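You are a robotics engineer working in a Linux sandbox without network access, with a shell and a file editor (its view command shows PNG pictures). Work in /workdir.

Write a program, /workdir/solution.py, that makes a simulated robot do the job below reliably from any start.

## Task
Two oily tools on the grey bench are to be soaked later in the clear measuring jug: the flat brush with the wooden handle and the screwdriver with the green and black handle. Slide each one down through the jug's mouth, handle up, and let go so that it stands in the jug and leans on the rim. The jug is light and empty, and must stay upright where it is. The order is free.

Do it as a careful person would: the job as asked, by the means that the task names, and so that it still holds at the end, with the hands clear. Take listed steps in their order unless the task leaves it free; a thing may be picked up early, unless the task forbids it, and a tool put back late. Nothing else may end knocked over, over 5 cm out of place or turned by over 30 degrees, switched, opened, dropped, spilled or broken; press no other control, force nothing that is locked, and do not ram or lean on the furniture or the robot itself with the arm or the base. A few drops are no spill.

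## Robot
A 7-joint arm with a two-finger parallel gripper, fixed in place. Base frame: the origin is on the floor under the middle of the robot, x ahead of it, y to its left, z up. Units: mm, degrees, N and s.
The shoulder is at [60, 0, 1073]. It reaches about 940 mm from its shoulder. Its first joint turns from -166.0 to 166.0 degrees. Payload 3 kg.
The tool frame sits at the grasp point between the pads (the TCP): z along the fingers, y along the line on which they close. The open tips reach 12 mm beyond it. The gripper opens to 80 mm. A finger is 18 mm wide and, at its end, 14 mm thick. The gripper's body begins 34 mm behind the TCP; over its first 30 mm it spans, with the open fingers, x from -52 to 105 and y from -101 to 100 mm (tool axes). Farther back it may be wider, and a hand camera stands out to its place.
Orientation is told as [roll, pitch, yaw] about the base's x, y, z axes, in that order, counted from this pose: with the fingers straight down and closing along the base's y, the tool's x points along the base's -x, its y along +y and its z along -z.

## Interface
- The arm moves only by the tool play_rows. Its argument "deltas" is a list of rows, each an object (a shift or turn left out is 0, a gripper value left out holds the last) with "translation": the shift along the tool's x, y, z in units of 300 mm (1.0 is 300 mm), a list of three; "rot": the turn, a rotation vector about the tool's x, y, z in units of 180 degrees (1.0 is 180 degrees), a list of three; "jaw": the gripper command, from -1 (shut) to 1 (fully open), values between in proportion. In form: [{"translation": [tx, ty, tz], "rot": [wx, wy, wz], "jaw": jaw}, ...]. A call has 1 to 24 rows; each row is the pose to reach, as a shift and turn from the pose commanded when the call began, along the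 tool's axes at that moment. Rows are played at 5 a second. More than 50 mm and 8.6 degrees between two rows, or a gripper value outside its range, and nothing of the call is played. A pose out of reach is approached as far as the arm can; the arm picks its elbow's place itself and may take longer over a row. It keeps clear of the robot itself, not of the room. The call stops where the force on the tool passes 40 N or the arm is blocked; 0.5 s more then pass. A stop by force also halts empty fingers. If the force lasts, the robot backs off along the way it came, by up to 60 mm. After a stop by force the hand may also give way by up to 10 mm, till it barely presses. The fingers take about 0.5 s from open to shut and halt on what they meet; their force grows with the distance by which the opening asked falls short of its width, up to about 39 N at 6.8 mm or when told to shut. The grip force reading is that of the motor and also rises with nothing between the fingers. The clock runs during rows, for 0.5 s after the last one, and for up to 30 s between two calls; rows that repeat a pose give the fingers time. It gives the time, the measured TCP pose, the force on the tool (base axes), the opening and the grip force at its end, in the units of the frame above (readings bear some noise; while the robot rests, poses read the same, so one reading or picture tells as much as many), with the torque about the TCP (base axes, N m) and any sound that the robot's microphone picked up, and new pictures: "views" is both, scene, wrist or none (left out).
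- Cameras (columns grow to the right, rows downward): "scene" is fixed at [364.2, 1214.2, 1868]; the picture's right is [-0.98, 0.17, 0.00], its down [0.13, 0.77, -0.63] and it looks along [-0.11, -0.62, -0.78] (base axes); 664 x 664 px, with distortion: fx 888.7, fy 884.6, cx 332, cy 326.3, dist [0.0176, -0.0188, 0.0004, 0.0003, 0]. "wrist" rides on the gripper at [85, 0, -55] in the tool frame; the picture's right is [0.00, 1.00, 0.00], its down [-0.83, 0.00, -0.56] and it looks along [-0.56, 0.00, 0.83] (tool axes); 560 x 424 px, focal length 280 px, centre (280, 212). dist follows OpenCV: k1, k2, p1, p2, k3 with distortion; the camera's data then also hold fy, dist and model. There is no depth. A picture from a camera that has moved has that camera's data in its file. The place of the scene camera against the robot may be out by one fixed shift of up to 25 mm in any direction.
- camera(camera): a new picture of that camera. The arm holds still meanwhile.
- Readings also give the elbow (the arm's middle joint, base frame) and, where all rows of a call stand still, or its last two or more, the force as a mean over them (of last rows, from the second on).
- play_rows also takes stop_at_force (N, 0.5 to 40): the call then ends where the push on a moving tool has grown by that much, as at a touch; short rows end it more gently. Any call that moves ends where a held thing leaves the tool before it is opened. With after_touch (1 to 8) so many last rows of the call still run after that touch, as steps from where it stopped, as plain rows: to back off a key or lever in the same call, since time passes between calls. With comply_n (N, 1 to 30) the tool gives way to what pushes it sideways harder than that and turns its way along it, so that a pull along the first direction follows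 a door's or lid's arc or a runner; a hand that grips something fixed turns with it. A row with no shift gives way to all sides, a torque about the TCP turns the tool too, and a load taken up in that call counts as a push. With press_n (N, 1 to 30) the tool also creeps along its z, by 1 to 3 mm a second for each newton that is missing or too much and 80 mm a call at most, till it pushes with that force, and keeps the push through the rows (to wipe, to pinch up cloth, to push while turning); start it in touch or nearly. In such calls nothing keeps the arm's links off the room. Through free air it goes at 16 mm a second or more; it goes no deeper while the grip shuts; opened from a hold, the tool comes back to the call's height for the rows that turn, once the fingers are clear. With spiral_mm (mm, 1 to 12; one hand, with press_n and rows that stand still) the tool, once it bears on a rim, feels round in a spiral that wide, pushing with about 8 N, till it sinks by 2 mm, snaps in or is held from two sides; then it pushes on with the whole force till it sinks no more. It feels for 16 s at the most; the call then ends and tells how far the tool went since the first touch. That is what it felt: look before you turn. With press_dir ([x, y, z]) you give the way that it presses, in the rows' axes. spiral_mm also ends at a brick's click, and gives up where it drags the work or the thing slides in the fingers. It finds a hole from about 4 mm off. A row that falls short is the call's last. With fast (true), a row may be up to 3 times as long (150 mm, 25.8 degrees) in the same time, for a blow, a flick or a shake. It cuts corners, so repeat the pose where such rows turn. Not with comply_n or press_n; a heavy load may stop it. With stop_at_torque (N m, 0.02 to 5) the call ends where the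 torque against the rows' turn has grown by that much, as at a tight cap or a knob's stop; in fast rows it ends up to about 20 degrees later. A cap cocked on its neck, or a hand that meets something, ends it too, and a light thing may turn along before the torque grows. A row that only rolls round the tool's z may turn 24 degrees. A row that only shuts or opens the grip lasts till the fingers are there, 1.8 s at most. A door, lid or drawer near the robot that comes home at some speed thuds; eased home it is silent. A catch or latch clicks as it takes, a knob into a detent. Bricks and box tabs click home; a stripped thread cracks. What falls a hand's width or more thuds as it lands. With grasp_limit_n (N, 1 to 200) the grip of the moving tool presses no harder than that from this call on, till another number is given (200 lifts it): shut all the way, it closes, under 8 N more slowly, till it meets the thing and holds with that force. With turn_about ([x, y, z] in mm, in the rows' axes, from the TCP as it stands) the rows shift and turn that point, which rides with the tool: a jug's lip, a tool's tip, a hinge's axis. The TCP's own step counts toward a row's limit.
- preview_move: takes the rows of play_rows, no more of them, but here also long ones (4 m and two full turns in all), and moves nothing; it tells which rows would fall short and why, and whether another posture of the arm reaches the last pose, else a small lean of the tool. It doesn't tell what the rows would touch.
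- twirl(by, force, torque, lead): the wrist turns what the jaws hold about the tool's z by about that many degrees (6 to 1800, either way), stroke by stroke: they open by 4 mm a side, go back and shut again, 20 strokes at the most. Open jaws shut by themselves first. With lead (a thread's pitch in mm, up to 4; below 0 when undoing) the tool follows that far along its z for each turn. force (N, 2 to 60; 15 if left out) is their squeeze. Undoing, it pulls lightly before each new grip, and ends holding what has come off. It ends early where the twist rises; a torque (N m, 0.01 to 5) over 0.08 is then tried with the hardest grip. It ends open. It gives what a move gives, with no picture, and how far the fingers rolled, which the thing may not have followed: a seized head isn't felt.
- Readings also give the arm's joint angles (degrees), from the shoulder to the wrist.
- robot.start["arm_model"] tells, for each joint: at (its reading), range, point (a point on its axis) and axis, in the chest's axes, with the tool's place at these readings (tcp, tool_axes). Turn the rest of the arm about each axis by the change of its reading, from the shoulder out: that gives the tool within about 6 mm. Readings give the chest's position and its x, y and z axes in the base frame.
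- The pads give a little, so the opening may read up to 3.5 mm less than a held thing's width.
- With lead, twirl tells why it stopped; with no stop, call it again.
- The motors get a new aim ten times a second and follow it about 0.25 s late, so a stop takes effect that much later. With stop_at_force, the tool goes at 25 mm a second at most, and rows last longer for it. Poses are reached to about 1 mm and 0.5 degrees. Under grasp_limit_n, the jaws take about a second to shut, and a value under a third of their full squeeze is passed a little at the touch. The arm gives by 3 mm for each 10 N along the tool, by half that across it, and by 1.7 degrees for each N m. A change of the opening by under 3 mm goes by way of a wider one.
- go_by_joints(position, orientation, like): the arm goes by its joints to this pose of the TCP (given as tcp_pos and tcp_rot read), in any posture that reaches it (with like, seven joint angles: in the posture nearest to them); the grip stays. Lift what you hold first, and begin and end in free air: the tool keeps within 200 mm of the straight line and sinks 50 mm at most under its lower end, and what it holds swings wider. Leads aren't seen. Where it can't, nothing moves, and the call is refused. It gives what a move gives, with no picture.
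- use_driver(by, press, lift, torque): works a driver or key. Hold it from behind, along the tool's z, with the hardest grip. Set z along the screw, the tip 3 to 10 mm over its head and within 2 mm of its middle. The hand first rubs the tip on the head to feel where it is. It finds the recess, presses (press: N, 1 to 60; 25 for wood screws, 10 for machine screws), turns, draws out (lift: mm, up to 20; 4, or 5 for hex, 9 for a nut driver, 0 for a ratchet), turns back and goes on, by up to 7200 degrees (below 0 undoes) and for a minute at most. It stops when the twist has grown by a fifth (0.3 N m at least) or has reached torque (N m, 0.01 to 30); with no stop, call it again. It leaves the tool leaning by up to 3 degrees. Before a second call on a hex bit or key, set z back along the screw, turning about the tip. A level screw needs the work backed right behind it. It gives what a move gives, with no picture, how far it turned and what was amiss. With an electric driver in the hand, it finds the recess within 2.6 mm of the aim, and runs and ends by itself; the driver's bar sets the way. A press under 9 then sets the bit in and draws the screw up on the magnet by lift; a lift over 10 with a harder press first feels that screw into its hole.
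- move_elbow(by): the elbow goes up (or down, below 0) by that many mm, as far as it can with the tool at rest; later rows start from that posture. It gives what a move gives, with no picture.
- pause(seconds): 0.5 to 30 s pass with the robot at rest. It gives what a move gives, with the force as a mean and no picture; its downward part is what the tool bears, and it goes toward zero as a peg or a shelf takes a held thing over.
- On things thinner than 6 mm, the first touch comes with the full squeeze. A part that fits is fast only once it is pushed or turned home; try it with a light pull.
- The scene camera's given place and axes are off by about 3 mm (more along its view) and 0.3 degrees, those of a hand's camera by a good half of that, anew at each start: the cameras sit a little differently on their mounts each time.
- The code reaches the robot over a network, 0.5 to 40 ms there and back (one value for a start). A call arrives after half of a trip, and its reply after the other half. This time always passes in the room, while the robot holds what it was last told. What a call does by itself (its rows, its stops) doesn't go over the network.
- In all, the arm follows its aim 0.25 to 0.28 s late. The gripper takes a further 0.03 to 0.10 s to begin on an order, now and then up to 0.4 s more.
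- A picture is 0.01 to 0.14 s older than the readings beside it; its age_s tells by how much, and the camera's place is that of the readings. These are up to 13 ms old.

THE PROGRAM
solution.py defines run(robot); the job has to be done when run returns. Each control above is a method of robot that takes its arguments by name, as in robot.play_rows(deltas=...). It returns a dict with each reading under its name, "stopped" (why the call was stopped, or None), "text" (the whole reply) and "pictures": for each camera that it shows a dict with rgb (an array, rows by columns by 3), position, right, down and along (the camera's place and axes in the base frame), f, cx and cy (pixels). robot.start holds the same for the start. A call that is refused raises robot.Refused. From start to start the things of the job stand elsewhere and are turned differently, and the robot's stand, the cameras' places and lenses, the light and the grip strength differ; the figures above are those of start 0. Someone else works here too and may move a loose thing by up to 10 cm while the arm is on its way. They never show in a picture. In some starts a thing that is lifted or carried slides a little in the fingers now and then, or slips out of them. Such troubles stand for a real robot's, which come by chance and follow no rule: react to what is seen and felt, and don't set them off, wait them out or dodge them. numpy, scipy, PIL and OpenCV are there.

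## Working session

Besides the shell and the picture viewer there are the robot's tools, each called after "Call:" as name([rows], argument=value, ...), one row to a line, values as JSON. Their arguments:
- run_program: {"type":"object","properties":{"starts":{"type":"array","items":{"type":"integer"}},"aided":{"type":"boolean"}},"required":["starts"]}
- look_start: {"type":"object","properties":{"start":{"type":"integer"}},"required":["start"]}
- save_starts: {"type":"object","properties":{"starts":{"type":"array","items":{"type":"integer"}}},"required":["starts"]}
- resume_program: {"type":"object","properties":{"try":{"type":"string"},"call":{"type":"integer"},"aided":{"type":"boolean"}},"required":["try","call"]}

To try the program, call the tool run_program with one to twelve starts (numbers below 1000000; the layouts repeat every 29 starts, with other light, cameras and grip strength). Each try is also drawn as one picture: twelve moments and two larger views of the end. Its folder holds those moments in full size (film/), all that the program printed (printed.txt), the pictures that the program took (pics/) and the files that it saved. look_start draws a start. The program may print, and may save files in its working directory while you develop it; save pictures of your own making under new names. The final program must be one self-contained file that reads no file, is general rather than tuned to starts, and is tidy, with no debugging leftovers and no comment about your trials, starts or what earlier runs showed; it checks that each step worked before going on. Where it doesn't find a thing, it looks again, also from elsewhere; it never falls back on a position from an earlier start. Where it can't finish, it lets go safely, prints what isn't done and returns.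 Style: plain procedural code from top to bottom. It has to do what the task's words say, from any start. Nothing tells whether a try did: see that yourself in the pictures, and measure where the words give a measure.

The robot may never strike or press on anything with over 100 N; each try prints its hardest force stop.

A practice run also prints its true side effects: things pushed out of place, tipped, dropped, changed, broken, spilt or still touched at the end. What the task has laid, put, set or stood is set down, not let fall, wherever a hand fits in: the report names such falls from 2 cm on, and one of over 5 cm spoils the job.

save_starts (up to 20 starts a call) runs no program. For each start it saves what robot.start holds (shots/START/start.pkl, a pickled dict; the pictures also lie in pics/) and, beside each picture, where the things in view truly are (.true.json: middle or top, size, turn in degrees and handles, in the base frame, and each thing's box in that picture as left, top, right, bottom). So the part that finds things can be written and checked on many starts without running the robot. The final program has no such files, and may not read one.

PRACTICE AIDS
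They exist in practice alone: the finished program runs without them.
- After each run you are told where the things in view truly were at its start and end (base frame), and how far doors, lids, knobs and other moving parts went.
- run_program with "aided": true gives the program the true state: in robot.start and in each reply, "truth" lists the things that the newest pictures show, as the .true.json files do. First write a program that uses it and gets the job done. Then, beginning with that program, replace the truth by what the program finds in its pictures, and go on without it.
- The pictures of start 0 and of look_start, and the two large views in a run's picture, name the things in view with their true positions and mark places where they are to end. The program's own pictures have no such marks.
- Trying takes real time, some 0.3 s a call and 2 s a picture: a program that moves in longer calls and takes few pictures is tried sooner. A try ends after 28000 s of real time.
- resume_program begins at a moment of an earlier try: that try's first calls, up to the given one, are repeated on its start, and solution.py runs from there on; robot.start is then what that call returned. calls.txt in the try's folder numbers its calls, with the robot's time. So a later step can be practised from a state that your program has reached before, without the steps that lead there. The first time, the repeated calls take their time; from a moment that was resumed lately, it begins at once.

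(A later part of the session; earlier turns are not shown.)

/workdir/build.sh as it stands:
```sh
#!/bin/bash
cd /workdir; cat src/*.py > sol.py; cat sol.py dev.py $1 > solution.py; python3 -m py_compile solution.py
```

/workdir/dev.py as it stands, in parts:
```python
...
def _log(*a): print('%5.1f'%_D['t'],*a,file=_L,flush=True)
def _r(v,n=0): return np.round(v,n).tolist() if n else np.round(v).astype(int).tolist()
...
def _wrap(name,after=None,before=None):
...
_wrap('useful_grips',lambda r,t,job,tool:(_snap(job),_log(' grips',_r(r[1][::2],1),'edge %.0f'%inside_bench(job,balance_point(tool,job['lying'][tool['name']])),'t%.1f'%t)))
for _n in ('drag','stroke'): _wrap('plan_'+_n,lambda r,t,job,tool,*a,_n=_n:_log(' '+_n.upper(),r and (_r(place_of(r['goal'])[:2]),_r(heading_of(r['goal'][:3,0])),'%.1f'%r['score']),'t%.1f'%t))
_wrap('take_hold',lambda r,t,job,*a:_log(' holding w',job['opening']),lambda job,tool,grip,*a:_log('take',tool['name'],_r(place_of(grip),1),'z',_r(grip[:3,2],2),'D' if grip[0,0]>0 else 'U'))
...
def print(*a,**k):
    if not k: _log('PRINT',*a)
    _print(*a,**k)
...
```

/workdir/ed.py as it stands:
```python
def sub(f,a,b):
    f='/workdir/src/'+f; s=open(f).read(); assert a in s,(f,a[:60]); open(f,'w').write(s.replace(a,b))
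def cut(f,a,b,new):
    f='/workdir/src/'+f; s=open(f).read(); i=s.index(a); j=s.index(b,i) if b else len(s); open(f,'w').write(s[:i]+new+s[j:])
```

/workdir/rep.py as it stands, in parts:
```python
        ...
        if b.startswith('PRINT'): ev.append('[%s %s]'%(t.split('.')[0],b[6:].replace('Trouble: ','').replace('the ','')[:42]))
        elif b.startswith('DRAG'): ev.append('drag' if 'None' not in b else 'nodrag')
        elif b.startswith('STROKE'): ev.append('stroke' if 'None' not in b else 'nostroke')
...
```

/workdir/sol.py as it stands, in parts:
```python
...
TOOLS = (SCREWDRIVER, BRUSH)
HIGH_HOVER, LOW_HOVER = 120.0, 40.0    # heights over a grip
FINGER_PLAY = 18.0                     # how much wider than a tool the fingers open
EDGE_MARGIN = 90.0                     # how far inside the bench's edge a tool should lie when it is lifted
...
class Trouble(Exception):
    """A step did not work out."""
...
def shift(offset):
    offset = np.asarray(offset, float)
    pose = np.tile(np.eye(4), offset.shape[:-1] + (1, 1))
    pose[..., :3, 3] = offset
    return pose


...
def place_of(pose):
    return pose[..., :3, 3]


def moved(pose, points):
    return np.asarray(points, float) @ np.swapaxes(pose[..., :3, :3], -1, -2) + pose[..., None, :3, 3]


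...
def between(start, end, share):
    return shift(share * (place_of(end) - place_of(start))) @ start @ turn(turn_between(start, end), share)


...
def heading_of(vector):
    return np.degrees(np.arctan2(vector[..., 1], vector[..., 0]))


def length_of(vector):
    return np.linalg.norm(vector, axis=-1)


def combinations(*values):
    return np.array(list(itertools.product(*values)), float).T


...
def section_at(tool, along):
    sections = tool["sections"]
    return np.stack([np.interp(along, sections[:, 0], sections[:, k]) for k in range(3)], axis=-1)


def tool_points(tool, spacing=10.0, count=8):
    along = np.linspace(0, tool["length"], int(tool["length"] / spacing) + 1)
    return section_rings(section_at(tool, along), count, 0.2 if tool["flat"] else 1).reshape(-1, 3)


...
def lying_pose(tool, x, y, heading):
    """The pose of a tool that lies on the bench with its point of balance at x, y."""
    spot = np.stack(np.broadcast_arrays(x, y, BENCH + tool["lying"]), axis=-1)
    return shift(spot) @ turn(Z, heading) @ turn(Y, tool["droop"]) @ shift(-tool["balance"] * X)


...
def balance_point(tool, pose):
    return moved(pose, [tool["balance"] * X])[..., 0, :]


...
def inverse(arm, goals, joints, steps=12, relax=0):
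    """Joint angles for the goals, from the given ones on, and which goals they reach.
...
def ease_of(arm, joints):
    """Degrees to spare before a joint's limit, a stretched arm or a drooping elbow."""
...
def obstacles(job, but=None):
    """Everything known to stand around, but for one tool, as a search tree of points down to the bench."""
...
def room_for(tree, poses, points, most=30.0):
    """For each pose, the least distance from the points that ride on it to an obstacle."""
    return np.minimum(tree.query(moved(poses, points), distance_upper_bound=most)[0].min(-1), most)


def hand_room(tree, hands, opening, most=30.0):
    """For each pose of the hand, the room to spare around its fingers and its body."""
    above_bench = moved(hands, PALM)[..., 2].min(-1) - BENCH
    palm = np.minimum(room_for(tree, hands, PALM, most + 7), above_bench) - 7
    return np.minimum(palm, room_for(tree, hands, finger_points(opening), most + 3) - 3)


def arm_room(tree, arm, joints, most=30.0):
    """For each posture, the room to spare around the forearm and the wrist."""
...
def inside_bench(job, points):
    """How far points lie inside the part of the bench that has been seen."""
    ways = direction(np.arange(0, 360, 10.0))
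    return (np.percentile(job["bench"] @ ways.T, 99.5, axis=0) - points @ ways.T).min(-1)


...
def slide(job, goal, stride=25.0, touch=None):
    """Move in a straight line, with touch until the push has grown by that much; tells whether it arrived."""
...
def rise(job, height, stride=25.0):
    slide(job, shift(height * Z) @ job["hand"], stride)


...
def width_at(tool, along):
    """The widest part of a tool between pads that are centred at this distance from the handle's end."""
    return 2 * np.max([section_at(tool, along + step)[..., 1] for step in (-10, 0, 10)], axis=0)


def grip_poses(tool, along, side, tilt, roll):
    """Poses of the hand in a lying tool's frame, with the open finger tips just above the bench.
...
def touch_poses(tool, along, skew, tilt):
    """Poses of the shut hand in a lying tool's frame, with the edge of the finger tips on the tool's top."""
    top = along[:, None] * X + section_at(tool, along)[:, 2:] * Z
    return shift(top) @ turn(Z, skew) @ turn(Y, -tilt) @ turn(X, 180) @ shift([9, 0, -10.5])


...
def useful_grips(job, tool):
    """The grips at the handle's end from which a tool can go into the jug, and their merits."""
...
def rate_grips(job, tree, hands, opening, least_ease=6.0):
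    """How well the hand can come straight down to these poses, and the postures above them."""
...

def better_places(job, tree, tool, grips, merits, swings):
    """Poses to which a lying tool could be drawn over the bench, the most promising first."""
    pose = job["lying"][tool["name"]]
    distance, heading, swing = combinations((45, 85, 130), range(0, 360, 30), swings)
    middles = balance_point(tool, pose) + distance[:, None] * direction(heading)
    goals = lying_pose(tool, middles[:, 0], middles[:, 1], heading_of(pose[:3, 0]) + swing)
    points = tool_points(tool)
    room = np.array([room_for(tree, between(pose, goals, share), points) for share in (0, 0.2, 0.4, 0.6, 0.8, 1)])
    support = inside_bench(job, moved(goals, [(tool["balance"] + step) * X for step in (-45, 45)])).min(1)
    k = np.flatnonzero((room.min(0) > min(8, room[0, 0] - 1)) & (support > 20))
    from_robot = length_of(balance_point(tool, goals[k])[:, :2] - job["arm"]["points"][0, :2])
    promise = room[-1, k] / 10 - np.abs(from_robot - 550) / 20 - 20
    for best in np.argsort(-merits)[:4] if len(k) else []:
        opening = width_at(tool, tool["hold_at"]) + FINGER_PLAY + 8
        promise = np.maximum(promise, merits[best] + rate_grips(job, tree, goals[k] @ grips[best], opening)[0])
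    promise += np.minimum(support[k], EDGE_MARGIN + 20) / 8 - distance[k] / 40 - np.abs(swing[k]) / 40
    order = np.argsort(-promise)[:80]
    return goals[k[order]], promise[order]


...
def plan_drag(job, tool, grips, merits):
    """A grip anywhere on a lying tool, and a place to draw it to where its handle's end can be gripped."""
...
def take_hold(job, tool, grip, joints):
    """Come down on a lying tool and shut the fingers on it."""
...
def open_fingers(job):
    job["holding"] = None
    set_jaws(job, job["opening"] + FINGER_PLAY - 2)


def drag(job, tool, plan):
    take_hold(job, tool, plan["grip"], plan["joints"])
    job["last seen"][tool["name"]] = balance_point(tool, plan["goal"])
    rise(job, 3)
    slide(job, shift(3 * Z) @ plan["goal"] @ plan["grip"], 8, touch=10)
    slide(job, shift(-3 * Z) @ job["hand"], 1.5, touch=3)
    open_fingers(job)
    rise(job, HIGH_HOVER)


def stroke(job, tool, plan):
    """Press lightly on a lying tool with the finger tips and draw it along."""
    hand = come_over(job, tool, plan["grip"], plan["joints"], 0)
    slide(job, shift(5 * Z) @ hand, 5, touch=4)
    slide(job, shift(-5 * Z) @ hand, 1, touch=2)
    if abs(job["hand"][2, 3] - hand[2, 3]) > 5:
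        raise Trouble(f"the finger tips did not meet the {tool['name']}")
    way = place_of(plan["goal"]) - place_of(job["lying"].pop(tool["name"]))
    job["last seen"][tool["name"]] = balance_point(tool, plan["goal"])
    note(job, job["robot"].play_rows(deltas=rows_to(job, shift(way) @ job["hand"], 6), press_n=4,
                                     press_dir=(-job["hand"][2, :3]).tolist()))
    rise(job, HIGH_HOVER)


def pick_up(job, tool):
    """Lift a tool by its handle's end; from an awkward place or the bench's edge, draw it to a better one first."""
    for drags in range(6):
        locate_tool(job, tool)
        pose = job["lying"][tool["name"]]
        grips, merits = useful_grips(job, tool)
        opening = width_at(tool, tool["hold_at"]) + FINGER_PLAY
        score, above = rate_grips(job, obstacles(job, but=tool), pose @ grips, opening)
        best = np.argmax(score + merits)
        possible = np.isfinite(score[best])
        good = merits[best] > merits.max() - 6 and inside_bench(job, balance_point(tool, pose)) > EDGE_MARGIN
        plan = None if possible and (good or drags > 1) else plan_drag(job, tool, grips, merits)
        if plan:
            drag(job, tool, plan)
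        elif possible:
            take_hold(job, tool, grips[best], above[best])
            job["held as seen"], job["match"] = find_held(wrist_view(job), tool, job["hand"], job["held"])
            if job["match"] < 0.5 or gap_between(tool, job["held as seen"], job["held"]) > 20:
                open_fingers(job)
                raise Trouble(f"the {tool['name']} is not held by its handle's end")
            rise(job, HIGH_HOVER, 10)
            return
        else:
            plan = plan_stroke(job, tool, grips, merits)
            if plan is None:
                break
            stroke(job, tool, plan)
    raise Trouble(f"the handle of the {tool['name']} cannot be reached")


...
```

View /workdir/v/a.png

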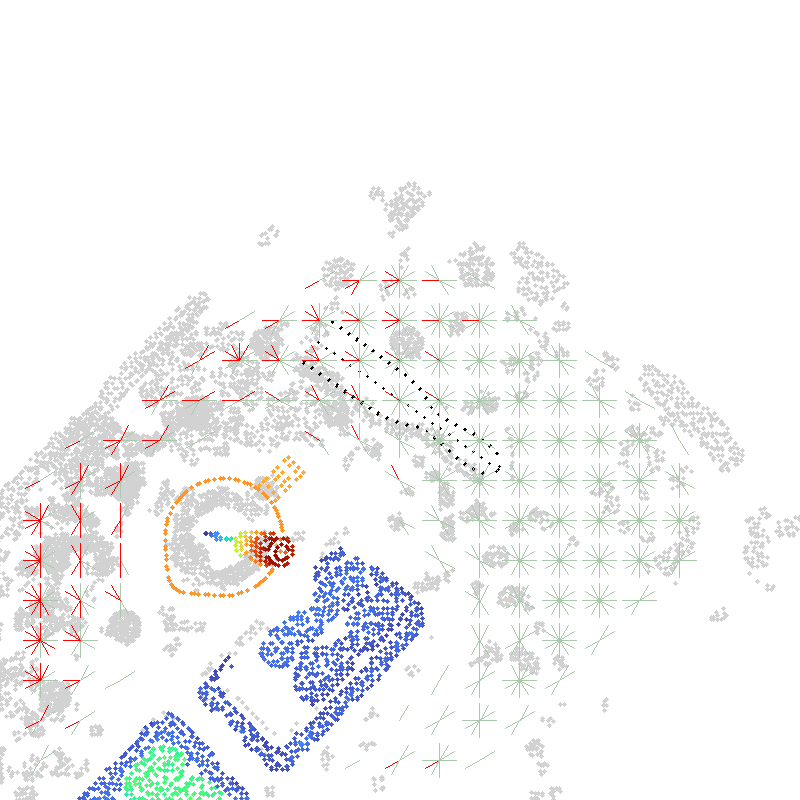

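```bash
cd /workdir && cat ed.py && python3 - <<'E'
from ed import *
f='src/50_plan.py'
s=open(f).read()
i=s.index('def better_places')
s=s[:i]+'''def better_places(job, tree, tool, grips, merits, reach, swings):
    """Poses on the bench that suit a lying tool better than its own, the most promising first, and the gain."""
    pose, steps = job["lying"][tool["name"]], sorted(range(-reach, reach + 1, 45), key=abs)
    x, y, swing = combinations(steps, steps, sorted(swings, key=abs))
    middle, distance = balance_point(tool, pose), np.hypot(x, y)
    goals = lying_pose(tool, middle[0] + x, middle[1] + y, heading_of(pose[:3, 0]) + swing)
    room = room_for(tree, goals, tool_points(tool, 20, 4))
    support = inside_bench(job, moved(goals, [(tool["balance"] + step) * X for step in (-45, 45)])).min(1)
    k = np.union1d(0, np.flatnonzero((room > 8) & (support > 20) & (distance <= reach)))
    from_robot = length_of(balance_point(tool, goals[k])[:, :2] - job["arm"]["points"][0, :2])
    promise = room[k] / 10 - np.abs(from_robot - 550) / 10 - 20
    opening = width_at(tool, tool["hold_at"]) + FINGER_PLAY + 8
    for grip, merit in zip(grips[::2], merits[::2]):
        promise = np.maximum(promise, merit + rate_grips(job, tree, goals[k] @ grip, opening, 9)[0])
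    promise += np.minimum(support[k], EDGE_MARGIN + 20) / 8 - distance[k] / 40 - np.abs(swing[k]) / 40
    order = np.argsort(-promise)[:min(200, np.count_nonzero(promise > promise[0]))]
    return goals[k[order]], promise[order] - promise[0]


def best_hold(job, tree, tool, grips, opening, cost):
    """The best of these grips on a lying tool, with the posture above it."""
    score, above = rate_grips(job, tree, job["lying"][tool["name"]] @ grips, opening, 2)
    best = np.argmax(score - cost)
    return {"score": score[best] - cost[best], "grip": grips[best], "joints": above[best], "opening": opening}


def open_ways(job, tree, tool, hold, goals, lift):
    """The numbers of the goals to which the hand can take a lying tool in a straight line at this height."""
    arm, start = job["arm"], job["lying"][tool["name"]] @ hold["grip"]
    load = moved(np.linalg.inv(hold["grip"]), tool_points(tool, 15, 4))
    least = min(8 + lift / 10, room_for(tree, shift(lift * Z) @ start, load) - 1)
    k, joints = np.arange(len(goals)), hold["joints"]
    for share, height in [(share, lift) for share in np.linspace(0, 1, 13)] + [(1, 0)]:
        if len(k):
            hands = shift(height * Z) @ between(start, goals[k] @ hold["grip"], share)
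            joints, reached = inverse(arm, hands, joints, steps=8)
            fine = (reached & (ease_of(arm, joints) > 1) & (arm_room(tree, arm, joints) > 0)
                    & (hand_room(tree, hands, hold["opening"], 3) > 0)
                    & (room_for(tree, hands, load, 40) > least * (height == lift)))
            k, joints = k[fine], joints[fine]
    return k


def best_move(job, tree, tool, holds, places, lifts):
    """The best of these holds together with the best place and height for it, or None."""
    (goals, gain), plan = places, {"score": -np.inf}
    for lift in lifts:
        for hold in sorted(holds, key=lambda hold: -hold["score"]):
            score = hold["score"] + gain - np.sqrt(lift)
            k = open_ways(job, tree, tool, hold, goals[score > plan["score"]], lift)
            if len(k):
                plan = {**hold, "score": score[k[0]], "goal": goals[k[0]], "lift": lift}
    return plan if "goal" in plan else None


def plan_shift(job, tool, grips, merits):
    """A grip anywhere on a lying tool, and a place to shift it to where its handle's end is easier to take."""
    tree, holds = obstacles(job, but=tool), []
    for along, side in combinations(np.arange(14, tool["length"] - 12, 14), (0, 180)).T:
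        width = width_at(tool, along)
        thick = section_at(tool, along)[2] > 11
        tilt, roll = combinations(range(-45, 46, 15), (-20, -12, 0, 12, 20) if thick else (0,))
        taper = width - 2 * section_at(tool, along + np.array([-10, 10]))[:, 1].min()
        cost = np.abs(roll) / 8 + np.abs(tilt) / 30 + abs(along - tool["balance"]) / 40 + taper / 4 + 3 * (width < 12)
        poses = grip_poses(tool, along + 0 * tilt, side + 0 * tilt, tilt, roll)
        holds.append(best_hold(job, tree, tool, poses, width + FINGER_PLAY, cost))
    places = better_places(job, tree, tool, grips, merits, 360, range(-180, 180, 30))
    return best_move(job, tree, tool, holds, places, (SKIM, 110, 220))


def plan_stroke(job, tool, grips, merits):
    """For a tool that the fingers cannot get around: where to press on it, and a place to stroke it to."""
    tree, holds = obstacles(job, but=tool), []
    for along in np.arange(20, tool["length"] - 12, 15.0):
        if section_at(tool, along)[1] > 10:
            skew, tilt = combinations(range(0, 360, 15), (15, 30, 45))
            cost = tilt / 30 + abs(along - tool["balance"]) / 40
            holds.append(best_hold(job, tree, tool, touch_poses(tool, along + 0 * tilt, skew, tilt), 0, cost))
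    return best_move(job, tree, tool, holds, better_places(job, tree, tool, grips, merits, 135, (0,)), (0,))
'''
open(f,'w').write(s)
f='src/60_steps.py'
cut(f,'def drag(job','def stroke(','''def shift_tool(job, tool, plan):
    """Take a lying tool to a better place, skimming the bench unless something is in the way."""
    take_hold(job, tool, plan["grip"], plan["joints"])
    lift = plan["lift"]
    rise(job, lift, 10)
    if not slide(job, shift(lift * Z) @ plan["goal"] @ plan["grip"], 8, touch=10) and lift > SKIM:
        raise Trouble(f"the {tool['name']} did not get over its new place")
    slide(job, shift(-lift * Z) @ job["hand"], 1.5, touch=3)
    if job["hand"][2, 3] > job["gripped at"][0][2, 3] + 10:
        raise Trouble(f"the {tool['name']} did not get down on the bench")
    job["last seen"][tool["name"]] = balance_point(tool, job["hand"] @ job["held"])
    open_fingers(job)
    rise(job, HIGH_HOVER)


''')
sub(f,'''        plan = None if possible and (good or drags > 1) else plan_drag(job, tool, grips, merits)
        if plan:
            drag(job, tool, plan)''','''        plan = None if possible and (good or moves > 1) else plan_shift(job, tool, grips, merits)
        if plan:
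            shift_tool(job, tool, plan)''')
sub(f,'for drags in range(6)','for moves in range(6)')
sub(f,'draw it to a better one first','move it to a better one first')
sub('src/00_head.py','FINGER_PLAY = 18.0 ','SKIM = 3.0                             # the height at which a tool is shifted over a clear bench\nFINGER_PLAY = 18.0 ')
sub('dev.py',"for _n in ('drag','stroke'): _wrap('plan_'+_n,lambda r,t,job,tool,*a,_n=_n:_log(' '+_n.upper(),r and (_r(place_of(r['goal'])[:2]),_r(heading_of(r['goal'][:3,0])),'%.1f'%r['score'])","for _n in ('shift','stroke'): _wrap('plan_'+_n,lambda r,t,job,tool,*a,_n=_n:_log(' '+{'shift':'DRAG','stroke':'STROKE'}[_n],r and (_r(place_of(r['goal'])[:2]),_r(heading_of(r['goal'][:3,0])),'%.1f'%r['score'],'lift',r['lift'])")
sub('rep.py',"ev.append('drag' if 'None' not in b else 'nodrag')","ev.append('drag'+re.findall(r\"lift', (\\d+)\",b)[0] if 'None' not in b else 'nodrag')")
E
./build.sh; grep -n "def drag\|def shift_tool\|def stroke" sol.py
cat > t_all.py <<'E'
import sys,pickle,time,glob,re
from sol import *
for d in sys.argv[1:]:
    D=pickle.load(open(d+'/dev.pkl','rb'))
    names=re.findall(r' lying (\w+) .*\n.* grips',open(d+'/dev.txt').read())
    for j,(job,n) in enumerate(list(zip(D['jobs'],names))[:7]):
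        tool=[t for t in TOOLS if t['name']==n][0]; pose=job['lying'][n]
        g,m=useful_grips(job,tool); tree=obstacles(job,but=tool)
        sc,_=rate_grips(job,tree,pose@g,width_at(tool,tool['hold_at'])+FINGER_PLAY); b=np.argmax(sc+m)
        poss=np.isfinite(sc[b]); good=m[b]>m.max()-6 and inside_bench(job,balance_point(tool,pose))>EDGE_MARGIN
        if poss and good: continue
        t=time.time(); p=plan_shift(job,tool,g,m); kind='shift'
        if p is None and not poss: p=plan_stroke(job,tool,g,m); kind='stroke'
        print(d[5:],j,n[:2],'poss',poss,balance_point(tool,pose)[:2].round(),round(heading_of(pose[:3,0])),kind,p and (balance_point(tool,p['goal'])[:2].round(),round(heading_of(p['goal'][:3,0])),'lift',p['lift'],'at',round(p['grip'][0,3]),round(p['score'],1),'then',np.isfinite(rate_grips(job,tree,p['goal']@g[::2],55)[0]).astype(int)),'t%.1f'%(time.time()-t))
E
python3 t_all.py runs/015_start{12,1,3,6,7,11}
```

```text
def sub(f,a,b):
    f='/workdir/src/'+f; s=open(f).read(); assert a in s,(f,a[:60]); open(f,'w').write(s.replace(a,b))
def cut(f,a,b,new):
    f='/workdir/src/'+f; s=open(f).read(); i=s.index(a); j=s.index(b,i) if b else len(s); open(f,'w').write(s[:i]+new+s[j:])
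1153:def drag(job, tool, plan):
1163:def stroke(job, tool, plan):Traceback (most recent call last):
  File "<stdin>", line 87, in <module>
  File "/workdir/ed.py", line 4, in cut
    f='/workdir/src/'+f; s=open(f).read(); i=s.index(a); j=s.index(b,i) if b else len(s); open(f,'w').write(s[:i]+new+s[j:])
                           ~~~~^^^
FileNotFoundError: [Errno 2] No such file or directory: '/workdir/src/src/60_steps.py'
Traceback (most recent call last):
  File "/workdir/t_all.py", line 12, in <module>
    t=time.time(); p=plan_shift(job,tool,g,m); kind='shift'
                     ~~~~~~~~~~^^^^^^^^^^^^^^
  File "/workdir/sol.py", line 1029, in plan_shift
    return best_move(job, tree, tool, holds, places, (SKIM, 110, 220))
                                                      ^^^^
NameError: name 'SKIM' is not defined
```

```bash
cd /workdir && python3 - <<'E'
from ed import *
f='60_steps.py'
cut(f,'def drag(job','def stroke(','''def shift_tool(job, tool, plan):
    """Take a lying tool to a better place, skimming the bench unless something is in the way."""
    take_hold(job, tool, plan["grip"], plan["joints"])
    lift = plan["lift"]
    rise(job, lift, 10)
    if not slide(job, shift(lift * Z) @ plan["goal"] @ plan["grip"], 8, touch=10) and lift > SKIM:
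        raise Trouble(f"the {tool['name']} did not get over its new place")
    slide(job, shift(-lift * Z) @ job["hand"], 1.5, touch=3)
    if job["hand"][2, 3] > job["gripped at"][0][2, 3] + 10:
        raise Trouble(f"the {tool['name']} did not get down on the bench")
    job["last seen"][tool["name"]] = balance_point(tool, job["hand"] @ job["held"])
    open_fingers(job)
    rise(job, HIGH_HOVER)


''')
sub(f,'''        plan = None if possible and (good or drags > 1) else plan_drag(job, tool, grips, merits)
        if plan:
            drag(job, tool, plan)''','''        plan = None if possible and (good or moves > 1) else plan_shift(job, tool, grips, merits)
        if plan:
            shift_tool(job, tool, plan)''')
sub(f,'for drags in range(6)','for moves in range(6)')
sub(f,'draw it to a better one first','move it to a better one first')
sub('00_head.py','FINGER_PLAY = 18.0 ','SKIM = 3.0                             # the height at which a tool is shifted over a clear bench\nFINGER_PLAY = 18.0 ')
sub('../dev.py',"for _n in ('drag','stroke'): _wrap('plan_'+_n,lambda r,t,job,tool,*a,_n=_n:_log(' '+_n.upper(),r and (_r(place_of(r['goal'])[:2]),_r(heading_of(r['goal'][:3,0])),'%.1f'%r['score'])","for _n in ('shift','stroke'): _wrap('plan_'+_n,lambda r,t,job,tool,*a,_n=_n:_log(' '+{'shift':'DRAG','stroke':'STROKE'}[_n],r and (_r(place_of(r['goal'])[:2]),_r(heading_of(r['goal'][:3,0])),'%.1f'%r['score'],'lift',r['lift'])")
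sub('../rep.py',"ev.append('drag' if 'None' not in b else 'nodrag')","ev.append('drag'+''.join(re.findall(r\"lift', (\\d+)\",b)) if 'None' not in b else 'nodrag')")
E
./build.sh; python3 t_all.py runs/015_start{12,1,3,6,7,11}
```

```text
015_start12 0 sc poss True [495.   7.] 45 shift (array([540., -38.]), 45, 'lift', 3.0, 'at', 84, np.float64(19.7), 'then', array([1, 1, 1, 1, 1, 1])) t2.1
015_start12 1 sc poss True [462. -61.] 43 shift (array([507., -61.]), 43, 'lift', 3.0, 'at', 84, np.float64(16.7), 'then', array([1, 1, 1, 1, 1, 1])) t2.1
015_start12 3 br poss False [901. 166.] 145 shift (array([586.,  31.]), -95, 'lift', 220, 'at', 182, np.float64(69.0), 'then', array([1, 1, 1, 1, 0, 1, 0])) t3.0
015_start12 4 br poss False [854. 168.] 144 shift (array([584.,  33.]), -96, 'lift', 220, 'at', 196, np.float64(71.6), 'then', array([1, 1, 1, 1, 0, 1, 0])) t3.3
015_start12 5 br poss False [807. 166.] 143 shift (array([627., 121.]), 53, 'lift', 220, 'at', 182, np.float64(69.8), 'then', array([1, 1, 1, 0, 0, 0, 0])) t3.5
015_start12 6 br poss False [843. 187.] 145 shift (array([708., 232.]), -155, 'lift', 3.0, 'at', 182, np.float64(74.6), 'then', array([0, 0, 0, 0, 1, 0, 1])) t3.2
015_start1 0 sc poss False [374.  67.] 66 shift (array([419.,  67.]), 96, 'lift', 3.0, 'at', 84, np.float64(111.1), 'then', array([1, 1, 1, 1, 1, 1])) t1.7
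015_start1 2 br poss False [545. 714.] -7 stroke (array([500., 714.]), -7, 'lift', 0, 'at', 97, np.float64(109.9), 'then', array([1, 1, 1, 0, 0, 0, 0])) t1.2
015_start3 0 sc poss True [ 411. -168.] 175 shift (array([ 366., -213.]), -125, 'lift', 3.0, 'at', 84, np.float64(19.3), 'then', array([1, 1, 1, 1, 1, 1])) t1.6
015_start3 2 br poss False [929. 148.] 91 stroke (array([839., 193.]), 91, 'lift', 0, 'at', 125, np.float64(77.9), 'then', array([0, 0, 0, 0, 1, 0, 1])) t1.8
015_start6 0 sc poss True [ 355. -154.] 99 shift (array([ 445., -154.]), 99, 'lift', 3.0, 'at', 42, np.float64(17.2), 'then', array([1, 1, 1, 1, 1, 1])) t2.0
015_start6 2 br poss False [649. 634.] 14 stroke (array([559., 679.]), 14, 'lift', 0, 'at', 23, np.float64(99.9), 'then', array([1, 1, 1, 1, 1, 1, 1])) t1.7
015_start7 0 sc poss True [440. -90.] -30 shift (array([440., -90.]), -90, 'lift', 3.0, 'at', 84, np.float64(99.7), 'then', array([1, 1, 1, 1, 1, 1])) t3.1
015_start7 2 br poss False [883. 191.] -125 stroke (array([838., 191.]), -125, 'lift', 0, 'at', 110, np.float64(19.4), 'then', array([0, 0, 0, 0, 0, 0, 0])) t1.4
015_start7 3 br poss False [838. 190.] -125 stroke (array([748., 235.]), -125, 'lift', 0, 'at', 128, np.float64(15.2), 'then', array([0, 0, 0, 0, 0, 0, 0])) t1.7
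015_start7 4 br poss False [801. 211.] -125 shift (array([801., 211.]), -65, 'lift', 3.0, 'at', 140, np.float64(91.3), 'then', array([1, 1, 1, 1, 1, 1, 1])) t1.6
015_start11 1 sc poss True [ 395. -117.] 50 shift (array([ 440., -162.]), 50, 'lift', 3.0, 'at', 84, np.float64(15.6), 'then', array([1, 1, 1, 1, 1, 1])) t2.6
015_start11 3 br poss False [921. 131.] -30 stroke (array([876., 221.]), -30, 'lift', 0, 'at', 34, np.float64(97.9), 'then', array([1, 1, 1, 1, 1, 1, 1])) t1.4
```

Call:
run_program(starts=[12,3,0,2,5,13,14,15,16,17,18,19], aided=true)

```text
start 12: the program ran to its end; ended at 267 s after 144 calls; force stops 0; side effects: none; picture: runs/016_start12/film.png
truly, at the start (base frame, mm): chip brush middle [906.0, 162.0, 738.0], turned 145.0 degrees; measuring jug middle [734.0, 39.0, 802.0], turned 45.0 degrees; cross screwdriver middle [518.0, 30.0, 745.0], turned 45.0 degrees
truly, at the end (base frame, mm): chip brush middle [734.0, 68.0, 842.0], turned -104.0 degrees; measuring jug middle [734.0, 39.0, 802.0], turned 45.0 degrees; cross screwdriver middle [728.0, 28.0, 824.0], turned 166.0 degrees; milled heart middle [810.0, -89.0, 743.0], turned -138.0 degrees; aluminium blank middle [654.0, -209.0, 771.0], turned -135.0 degrees; parts tray middle [811.0, -87.0, 739.0], turned -134.0 degrees; milled heart middle [857.0, -42.0, 743.0], turned -131.0 degrees; aluminium blank middle [689.0, -244.0, 771.0], turned -135.0 degrees; aluminium blank middle [594.0, -269.0, 771.0], turned -135.0 degrees; blank rack middle [641.0, -257.0, 741.0], turned -135.0 degrees
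truly, parts that move: light switch turns from 0 (shut) to 60 (open) degrees: 60 at the start, 60 to 60 on the way, 60 at the end; main switch turns from 0 (shut) to 90 (open) degrees: 90 at the start, 90 to 90 on the way, 90 at the end; vice switch turns from 0 (shut) to 60 (open) degrees: 0 at the start, 0 to 0 on the way, 0 at the end
Both tools stand in the jug.

start 3: the program ran to its end; ended at 313 s after 180 calls; force stops 0; side effects: none; picture: runs/016_start3/film.png
truly, at the start (base frame, mm): chip brush middle [928.0, 140.0, 738.0], turned 91.0 degrees; measuring jug middle [550.0, -21.0, 802.0], turned -82.0 degrees; cross screwdriver middle [380.0, -166.0, 745.0], turned 176.0 degrees
truly, at the end (base frame, mm): chip brush middle [525.0, 28.0, 841.0], turned -57.0 degrees; measuring jug middle [550.0, -21.0, 802.0], turned -82.0 degrees; cross screwdriver middle [552.0, -6.0, 824.0], turned -153.0 degrees; milled heart middle [685.0, -143.0, 743.0], turned -138.0 degrees; aluminium blank middle [529.0, -263.0, 771.0], turned -135.0 degrees; parts tray middle [686.0, -141.0, 739.0], turned -134.0 degrees; milled heart middle [732.0, -97.0, 743.0], turned -131.0 degrees; aluminium blank middle [564.0, -299.0, 771.0], turned -135.0 degrees; aluminium blank middle [468.0, -324.0, 771.0], turned -135.0 degrees; blank rack middle [516.0, -311.0, 741.0], turned -135.0 degrees
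truly, parts that move: light switch turns from 0 (shut) to 60 (open) degrees: 60 at the start, 60 to 60 on the way, 60 at the end; main switch turns from 0 (shut) to 90 (open) degrees: 90 at the start, 90 to 90 on the way, 90 at the end; vice switch turns from 0 (shut) to 60 (open) degrees: 0 at the start, 0 to 0 on the way, 0 at the end; program switch turns from 0 (shut) to 60 (open) degrees: 0 at the start, 0 to 0 on the way, 0 at the end; table button slides from 0 (shut) to 4 (open) mm: -0 at the start, -0 to -0 on the way, -0 at the end
Trouble: the screwdriver no longer lies where it lay.
Both tools stand in the jug.

start 0: the program ran to its end; ended at 256 s after 155 calls; force stops 0; side effects: none; picture: runs/016_start0/film.png
truly, at the start (base frame, mm): chip brush middle [359.0, 695.0, 738.0], turned 150.0 degrees; measuring jug middle [356.0, 484.0, 802.0], turned 40.0 degrees; cross screwdriver middle [364.0, 178.0, 745.0], turned 22.0 degrees
truly, at the end (base frame, mm): chip brush middle [310.0, 495.0, 842.0], turned -30.0 degrees; measuring jug middle [356.0, 484.0, 802.0], turned 40.0 degrees; cross screwdriver middle [346.0, 479.0, 824.0], turned -120.0 degrees; milled heart middle [536.0, 415.0, 743.0], turned -86.0 degrees; milled heart middle [536.0, 349.0, 743.0], turned -93.0 degrees; parts tray middle [535.0, 351.0, 739.0], turned -89.0 degrees; aluminium blank middle [510.0, 153.0, 771.0], turned -90.0 degrees
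truly, parts that move: light switch turns from 0 (shut) to 60 (open) degrees: 60 at the start, 60 to 60 on the way, 60 at the end; main switch turns from 0 (shut) to 90 (open) degrees: 90 at the start, 90 to 90 on the way, 90 at the end; vice switch turns from 0 (shut) to 60 (open) degrees: 0 at the start, 0 to 0 on the way, 0 at the end
Both tools stand in the jug.

start 2: the program ran to its end; ended at 598 s after 359 calls; force stops 0; side effects: none; picture: runs/016_start2/film.png
truly, at the start (base frame, mm): chip brush middle [481.0, 710.0, 738.0], turned -126.0 degrees; measuring jug middle [301.0, 438.0, 802.0], turned 41.0 degrees; cross screwdriver middle [429.0, -35.0, 745.0], turned -76.0 degrees; aluminium blank middle [553.0, 97.0, 771.0], turned -90.0 degrees; main switch middle [602.0, -58.0, 795.0], turned to 90.0 degrees (shut 0.0, open 90.0); light switch middle [528.0, -55.0, 782.0], turned to 60.0 degrees (shut 0.0, open 60.0); aluminium blank middle [553.0, 182.0, 771.0], turned -90.0 degrees; aluminium blank middle [603.0, 182.0, 771.0], turned -90.0 degrees; vice switch middle [528.0, -125.0, 782.0], turned to 0.0 degrees (shut 0.0, open 60.0); blank rack middle [578.0, 140.0, 741.0], turned -90.0 degrees; program switch middle [528.0, -200.0, 782.0], turned to 0.0 degrees (shut 0.0, open 60.0)
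truly, at the end (base frame, mm): chip brush middle [322.0, 447.0, 839.0], turned -150.0 degrees; measuring jug middle [301.0, 437.0, 802.0], turned 41.0 degrees; cross screwdriver middle [283.0, 434.0, 823.0], turned -82.0 degrees; milled heart middle [579.0, 378.0, 743.0], turned -93.0 degrees; milled heart middle [579.0, 444.0, 743.0], turned -86.0 degrees; parts tray middle [578.0, 380.0, 739.0], turned -89.0 degrees; aluminium blank middle [553.0, 182.0, 771.0], turned -90.0 degrees; aluminium blank middle [603.0, 182.0, 771.0], turned -90.0 degrees; aluminium blank middle [553.0, 97.0, 771.0], turned -90.0 degrees; blank rack middle [578.0, 140.0, 741.0], turned -90.0 degrees
truly, parts that move: main switch turns from 0 (shut) to 90 (open) degrees: 90 at the start, 90 to 90 on the way, 90 at the end; light switch turns from 0 (shut) to 60 (open) degrees: 60 at the start, 60 to 60 on the way, 60 at the end; vice switch turns from 0 (shut) to 60 (open) degrees: 0 at the start, 0 to 0 on the way, 0 at the end; program switch turns from 0 (shut) to 60 (open) degrees: 0 at the start, 0 to 0 on the way, 0 at the end; table button slides from 0 (shut) to 4 (open) mm: -0 at the start, -0 to -0 on the way, -0 at the end; reset button slides from 0 (shut) to 4 (open) mm: -0 at the start, -0 to -0 on the way, -0 at the end; stop button slides from 0 (shut) to 4 (open) mm: -0 at the start, -0 to -0 on the way, -0 at the end; emergency stop slides from 0 (shut) to 8 (open) mm: 0 at the start, 0 to 0 on the way, 0 at the end
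Trouble: the screwdriver slipped out of the fingers.
Trouble: the screwdriver slipped out of the fingers.
Trouble: the fingers did not get hold of the screwdriver.
Trouble: the screwdriver slipped out of the fingers.
Trouble: the screwdriver slipped out of the fingers.
Trouble: the screwdriver slipped out of the fingers.
Both tools stand in the jug.

start 5: the program ran to its end; ended at 419 s after 260 calls; force stops 0; side effects: none; picture: runs/016_start5/film.png
truly, at the start (base frame, mm): chip brush middle [489.0, 686.0, 738.0], turned -142.0 degrees; measuring jug middle [331.0, 352.0, 802.0], turned -92.0 degrees; cross screwdriver middle [504.0, -45.0, 745.0], turned -176.0 degrees
truly, at the end (base frame, mm): chip brush middle [374.0, 350.0, 841.0], turned 121.0 degrees; measuring jug middle [353.0, 369.0, 802.0], turned -86.0 degrees; cross screwdriver middle [353.0, 389.0, 824.0], turned -146.0 degrees
truly, parts that move: main switch turns from 0 (shut) to 90 (open) degrees: 90 at the start, 90 to 90 on the way, 90 at the end; light switch turns from 0 (shut) to 60 (open) degrees: 60 at the start, 60 to 60 on the way, 60 at the end; vice switch turns from 0 (shut) to 60 (open) degrees: 0 at the start, 0 to 0 on the way, 0 at the end; program switch turns from 0 (shut) to 60 (open) degrees: 0 at the start, 0 to 0 on the way, 0 at the end; table button slides from 0 (shut) to 4 (open) mm: -0 at the start, -0 to -0 on the way, -0 at the end; reset button slides from 0 (shut) to 4 (open) mm: -0 at the start, -0 to -0 on the way, -0 at the end; stop button slides from 0 (shut) to 4 (open) mm: -0 at the start, -0 to -0 on the way, -0 at the end
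Trouble: the screwdriver no longer lies where it lay.
Trouble: the brush slipped out of the fingers.
Both tools stand in the jug.

start 13: the program ran to its end; ended at 204 s after 123 calls; force stops 0; side effects: none; picture: runs/016_start13/film.png
truly, at the start (base frame, mm): chip brush middle [791.0, 181.0, 738.0], turned -40.0 degrees; measuring jug middle [584.0, 53.0, 802.0], turned 126.0 degrees; cross screwdriver middle [296.0, -256.0, 745.0], turned 19.0 degrees
truly, at the end (base frame, mm): chip brush middle [603.0, 83.0, 842.0], turned -105.0 degrees; measuring jug middle [584.0, 53.0, 802.0], turned 126.0 degrees; cross screwdriver middle [596.0, 40.0, 824.0], turned 164.0 degrees; aluminium blank middle [587.0, -258.0, 771.0], turned -135.0 degrees; milled heart middle [743.0, -138.0, 743.0], turned -138.0 degrees; parts tray middle [744.0, -136.0, 739.0], turned -134.0 degrees; milled heart middle [790.0, -91.0, 743.0], turned -131.0 degrees; aluminium blank middle [622.0, -293.0, 771.0], turned -135.0 degrees; aluminium blank middle [527.0, -318.0, 771.0], turned -135.0 degrees
truly, parts that move: light switch turns from 0 (shut) to 60 (open) degrees: 60 at the start, 60 to 60 on the way, 60 at the end; vice switch turns from 0 (shut) to 60 (open) degrees: 0 at the start, 0 to 0 on the way, 0 at the end; main switch turns from 0 (shut) to 90 (open) degrees: 90 at the start, 90 to 90 on the way, 90 at the end; program switch turns from 0 (shut) to 60 (open) degrees: 0 at the start, 0 to 0 on the way, 0 at the end; table button slides from 0 (shut) to 4 (open) mm: -0 at the start, -0 to -0 on the way, -0 at the end; reset button slides from 0 (shut) to 4 (open) mm: -0 at the start, -0 to -0 on the way, -0 at the end; stop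 button slides from 0 (shut) to 4 (open) mm: -0 at the start, -0 to -0 on the way, -0 at the end; start button slides from 0 (shut) to 4 (open) mm: -0 at the start, -0 to -0 on the way, -0 at the end
Trouble: the screwdriver no longer lies where it lay.
Both tools stand in the jug.

start 14: the program ran to its end; ended at 268 s after 171 calls; force stops 0; side effects: none; picture: runs/016_start14/film.png
truly, at the start (base frame, mm): chip brush middle [786.0, 228.0, 738.0], turned 130.0 degrees; measuring jug middle [506.0, 66.0, 802.0], turned -128.0 degrees; cross screwdriver middle [239.0, -205.0, 745.0], turned 11.0 degrees
truly, at the end (base frame, mm): chip brush middle [524.0, 116.0, 840.0], turned -105.0 degrees; measuring jug middle [506.0, 66.0, 802.0], turned -128.0 degrees; cross screwdriver middle [519.0, 78.0, 824.0], turned 163.0 degrees; milled heart middle [707.0, -122.0, 743.0], turned -131.0 degrees; milled heart middle [660.0, -169.0, 743.0], turned -138.0 degrees; parts tray middle [660.0, -167.0, 739.0], turned -134.0 degrees
truly, parts that move: light switch turns from 0 (shut) to 60 (open) degrees: 60 at the start, 60 to 60 on the way, 60 at the end; vice switch turns from 0 (shut) to 60 (open) degrees: 0 at the start, 0 to 0 on the way, 0 at the end; main switch turns from 0 (shut) to 90 (open) degrees: 90 at the start, 90 to 90 on the way, 90 at the end; program switch turns from 0 (shut) to 60 (open) degrees: 0 at the start, 0 to 0 on the way, 0 at the end; table button slides from 0 (shut) to 4 (open) mm: -0 at the start, -0 to -0 on the way, -0 at the end; reset button slides from 0 (shut) to 4 (open) mm: -0 at the start, -0 to -0 on the way, -0 at the end; stop button slides from 0 (shut) to 4 (open) mm: -0 at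 the start, -0 to -0 on the way, -0 at the end
Both tools stand in the jug.

start 15: the program ran to its end; ended at 204 s after 122 calls; force stops 0; side effects: none; picture: runs/016_start15/film.png
truly, at the start (base frame, mm): chip brush middle [846.0, 358.0, 738.0], turned -25.0 degrees; measuring jug middle [735.0, 111.0, 802.0], turned 118.0 degrees; cross screwdriver middle [520.0, -204.0, 745.0], turned 67.0 degrees
truly, at the end (base frame, mm): chip brush middle [754.0, 137.0, 841.0], turned -104.0 degrees; measuring jug middle [735.0, 111.0, 802.0], turned 118.0 degrees; cross screwdriver middle [745.0, 97.0, 824.0], turned 164.0 degrees; milled heart middle [868.0, -169.0, 743.0], turned -131.0 degrees
truly, parts that move: light switch turns from 0 (shut) to 60 (open) degrees: 60 at the start, 60 to 60 on the way, 60 at the end; main switch turns from 0 (shut) to 90 (open) degrees: 90 at the start, 90 to 90 on the way, 90 at the end; vice switch turns from 0 (shut) to 60 (open) degrees: 0 at the start, 0 to 0 on the way, 0 at the end; program switch turns from 0 (shut) to 60 (open) degrees: 0 at the start, 0 to 0 on the way, 0 at the end; table button slides from 0 (shut) to 4 (open) mm: -0 at the start, -0 to -0 on the way, -0 at the end; reset button slides from 0 (shut) to 4 (open) mm: -0 at the start, -0 to -0 on the way, -0 at the end
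Both tools stand in the jug.

start 16: the program ran to its end; ended at 279 s after 175 calls; force stops 0; side effects: none; picture: runs/016_start16/film.png
truly, at the start (base frame, mm): chip brush middle [439.0, 675.0, 738.0], turned -19.0 degrees; measuring jug middle [308.0, 458.0, 802.0], turned -74.0 degrees; cross screwdriver middle [345.0, 72.0, 745.0], turned 39.0 degrees; aluminium blank middle [510.0, 139.0, 771.0], turned -90.0 degrees; milled heart middle [536.0, 335.0, 743.0], turned -93.0 degrees; aluminium blank middle [560.0, 139.0, 771.0], turned -90.0 degrees; parts tray middle [535.0, 337.0, 739.0], turned -89.0 degrees; milled heart middle [536.0, 401.0, 743.0], turned -86.0 degrees
truly, at the end (base frame, mm): chip brush middle [273.0, 504.0, 843.0], turned -44.0 degrees; measuring jug middle [308.0, 458.0, 802.0], turned -74.0 degrees; cross screwdriver middle [307.0, 474.0, 824.0], turned -136.0 degrees; milled heart middle [536.0, 401.0, 743.0], turned -86.0 degrees; milled heart middle [536.0, 335.0, 743.0], turned -93.0 degrees; parts tray middle [535.0, 337.0, 739.0], turned -89.0 degrees
truly, parts that move: light switch turns from 0 (shut) to 60 (open) degrees: 60 at the start, 60 to 60 on the way, 60 at the end; main switch turns from 0 (shut) to 90 (open) degrees: 90 at the start, 90 to 90 on the way, 90 at the end; vice switch turns from 0 (shut) to 60 (open) degrees: 0 at the start, 0 to 0 on the way, 0 at the end; program switch turns from 0 (shut) to 60 (open) degrees: 0 at the start, 0 to 0 on the way, 0 at the end; table button slides from 0 (shut) to 4 (open) mm: -0 at the start, -0 to -0 on the way, -0 at the end; reset button slides from 0 (shut) to 4 (open) mm: -0 at the start, -0 to -0 on the way, -0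 at the end; stop button slides from 0 (shut) to 4 (open) mm: -0 at the start, -0 to -0 on the way, -0 at the end
Both tools stand in the jug.

start 17: the program ran to its end; ended at 210 s after 128 calls; force stops 0; side effects: none; picture: runs/016_start17/film.png
truly, at the start (base frame, mm): chip brush middle [879.0, 138.0, 738.0], turned 154.0 degrees; measuring jug middle [765.0, -82.0, 802.0], turned 46.0 degrees; cross screwdriver middle [491.0, -150.0, 745.0], turned 23.0 degrees; light switch middle [441.0, -448.0, 782.0], turned to 60.0 degrees (shut 0.0, open 60.0); vice switch middle [391.0, -497.0, 782.0], turned to 0.0 degrees (shut 0.0, open 60.0); main switch middle [491.0, -502.0, 795.0], turned to 90.0 degrees (shut 0.0, open 90.0)
truly, at the end (base frame, mm): chip brush middle [785.0, -63.0, 842.0], turned -135.0 degrees; measuring jug middle [764.0, -82.0, 802.0], turned 46.0 degrees; cross screwdriver middle [759.0, -94.0, 824.0], turned 133.0 degrees; milled heart middle [867.0, -261.0, 743.0], turned -138.0 degrees; milled heart middle [914.0, -214.0, 743.0], turned -131.0 degrees; parts tray middle [868.0, -259.0, 739.0], turned -134.0 degrees; aluminium blank middle [710.0, -381.0, 771.0], turned -135.0 degrees; aluminium blank middle [746.0, -417.0, 771.0], turned -135.0 degrees
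truly, parts that move: light switch turns from 0 (shut) to 60 (open) degrees: 60 at the start, 60 to 60 on the way, 60 at the end; vice switch turns from 0 (shut) to 60 (open) degrees: 0 at the start, 0 to 0 on the way, 0 at the end; main switch turns from 0 (shut) to 90 (open) degrees: 90 at the start, 90 to 90 on the way, 90 at the end; program switch turns from 0 (shut) to 60 (open) degrees: 0 at the start, 0 to 0 on the way, 0 at the end; table button slides from 0 (shut) to 4 (open) mm: -0 at the start, -0 to -0 on the way, -0 at the end
Both tools stand in the jug.

start 18: the program ran to its end; ended at 216 s after 129 calls; force stops 0; side effects: none; picture: runs/016_start18/film.png
truly, at the start (base frame, mm): chip brush middle [781.0, 267.0, 738.0], turned 174.0 degrees; measuring jug middle [692.0, 43.0, 802.0], turned 123.0 degrees; cross screwdriver middle [590.0, -11.0, 745.0], turned -45.0 degrees
truly, at the end (base frame, mm): chip brush middle [687.0, 69.0, 841.0], turned -73.0 degrees; measuring jug middle [692.0, 43.0, 802.0], turned 123.0 degrees; cross screwdriver middle [703.0, 33.0, 824.0], turned -164.0 degrees; milled heart middle [822.0, -146.0, 743.0], turned -138.0 degrees; milled heart middle [869.0, -99.0, 743.0], turned -131.0 degrees; aluminium blank middle [666.0, -266.0, 771.0], turned -135.0 degrees; parts tray middle [823.0, -144.0, 739.0], turned -134.0 degrees
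truly, parts that move: light switch turns from 0 (shut) to 60 (open) degrees: 60 at the start, 60 to 60 on the way, 60 at the end; main switch turns from 0 (shut) to 90 (open) degrees: 90 at the start, 90 to 90 on the way, 90 at the end
Both tools stand in the jug.

start 19: the program ran to its end; ended at 287 s after 157 calls; force stops 0; side effects: none; picture: runs/016_start19/film.png
truly, at the start (base frame, mm): chip brush middle [928.0, 129.0, 738.0], turned -150.0 degrees; measuring jug middle [662.0, 181.0, 802.0], turned -40.0 degrees; cross screwdriver middle [556.0, -11.0, 745.0], turned -46.0 degrees; aluminium blank middle [575.0, -217.0, 771.0], turned -135.0 degrees
truly, at the end (base frame, mm): chip brush middle [690.0, 193.0, 841.0], turned -178.0 degrees; measuring jug middle [662.0, 181.0, 802.0], turned -40.0 degrees; cross screwdriver middle [647.0, 195.0, 824.0], turned -88.0 degrees; milled heart middle [778.0, -51.0, 743.0], turned -131.0 degrees; milled heart middle [731.0, -97.0, 743.0], turned -138.0 degrees; parts tray middle [732.0, -95.0, 739.0], turned -134.0 degrees; aluminium blank middle [575.0, -217.0, 771.0], turned -135.0 degrees; aluminium blank middle [610.0, -253.0, 771.0], turned -135.0 degrees
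Both tools stand in the jug.
```

```bash
cd /workdir && python3 rep.py 016 | cut -c1-600
```

```text
0: drag3 sc@84/-0.2 sc@26/0.69 P23>60/h24 s.39 s.34 drag3 br@140/-0.26 br@30/0.64 P13>150/h37 s.34 L.34 P13>150/h37 s.34 s.33 [255 Both tools stand in jug.] sc [-22,-35,2] 30>60 r-2.1 br [-13,5,11] 15>148 r0.2
2: sc@26/0.69 [48 screwdriver slipped out of fingers.] drag3 sc@55/-0.45 sc@26/0.69 [137 screwdriver slipped out of fingers.] drag3 sc@14/0.55 [197 fingers did not get hold of screwdriver.] drag3 sc@14/0.55 sc@26/0.69 [289 screwdriver slipped out of fingers.] sc@26/0.69 [333 screwdriver slipped out of fingers.] drag3 br@154/0.0 br@30/0.64 P22>30/h28 s.62 s.60 sc@26/0.69 P22>105/h31 [492 screwdriver slipped out of fingers.] sc@26/0.69 P20>105/h30 s.51 s.48 [597 Both tools stand in jug.] sc [-8,-40,2] 28>92 r0.3 br [0,0,11] 20>31 r1.3
3: drag3 sc@84/0.32 sc@26/0.55 [77 screwdriver no longer lies where it lay.] drag3 sc@42/0.55 sc@26/0.55 P23>30/h34 s.49 s.48 nodrag stroke br@30/0.64 P13>120/h37 s.50 s.47 [313 Both tools stand in jug.] sc [-35,-21,4] 30>28 r-0.9 br [-8,11,12] 15>122 r0.5
5: drag3 sc@56/0.06 [43 screwdriver no longer lies where it lay.] drag3 sc@84/0.06 sc@26/0.69 P23>30/h24 s.52 s.47 drag3 br@140/0.0 br@30/0.64 [252 brush slipped out of fingers.] br@30/0.5 P13>-60/h73 s.53 s.53 L.29 P13>-60/h74 s.53 s.51 JUG+23,+16 L.26 P13>-60/h75 s.51 L.28 P13>-60/h73 s.54 s.51 [418 Both tools stand in jug.] sc [-35,-20,2] 29>35 r-1.5 br [5,-7,11] 17>-59 r0.6
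12: drag3 sc@84/0.06 sc@26/0.69 P23>-15/h24 s.40 s.31 drag220 br@196/-0.5 br@30/0.64 P13>75/h37 s.44 s.37 [266 Both tools stand in jug.] sc [-39,12,3] 30>-16 r-1.2 br [2,14,11] 14>75 r0.9
13: sc@26/0.69 [43 screwdriver no longer lies where it lay.] sc@26/0.69 P23>-15/h24 s.47 s.46 br@30/0.64 P13>75/h37 P13>75/h32 s.44 s.35 [203 Both tools stand in jug.] sc [-37,10,2] 29>-16 r-1.6 br [4,18,12] 13>74 r0.9
14: drag3 sc@83/-0.45 sc@26/0.69 P23>-15/h24 s.43 L.57 P23>-15/h24 s.42 s.40 drag3 br@140/0.0 br@30/0.64 P13>75/h37 s.33 L.36 P13>75/h35 s.35 L.38 P13>75/h35 s.35 s.32 [268 Both tools stand in jug.] sc [-39,14,2] 30>-17 r-2.9 br [0,6,12] 18>75 r1.1
15: sc@26/0.55 P23>-15/h34 s.50 s.49 drag3 br@28/0.26 br@30/0.64 P13>75/h37 s.39 s.38 [204 Both tools stand in jug.] sc [-40,11,3] 30>-16 r-1.5 br [5,11,11] 15>76 r0.8
16: drag3 sc@84/-0.45 sc@26/0.69 P23>45/h24 s.46 s.42 drag3 br@126/-0.26 br@30/0.64 P13>135/h37 s.35 s.34 L.33 P13>135/h30 s.36 L.34 P13>135/h27 s.36 s.35 [279 Both tools stand in jug.] sc [-28,-28,1] 29>45 r-1.9 br [-16,16,10] 12>133 r-0.2
17: sc@26/0.69 P23>-45/h24 s.53 s.52 drag3 br@140/-0.26 br@30/0.64 P13>45/h37 s.44 s.44 [209 Both tools stand in jug.] sc [-25,32,4] 30>-48 r-1.0 br [12,13,12] 13>45 r1.1
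18: sc@26/0.69 P23>15/h24 s.46 s.39 drag3 br@140/0.0 br@30/0.64 P13>105/h37 s.42 s.37 [215 Both tools stand in jug.] sc [-40,-11,2] 30>16 r-1.2 br [-7,10,11] 15>105 r0.2
19: sc@26/0.69 P23>90/h24 s.56 s.54 drag220 br@196/-0.5 drag110 br@28/0.0 br@30/0.64 P13>-0/h37 s.52 s.48 [286 Both tools stand in jug.] sc [1,-41,3] 30>94 r-2.2 br [9,1,11] 17>2 r0.6
```

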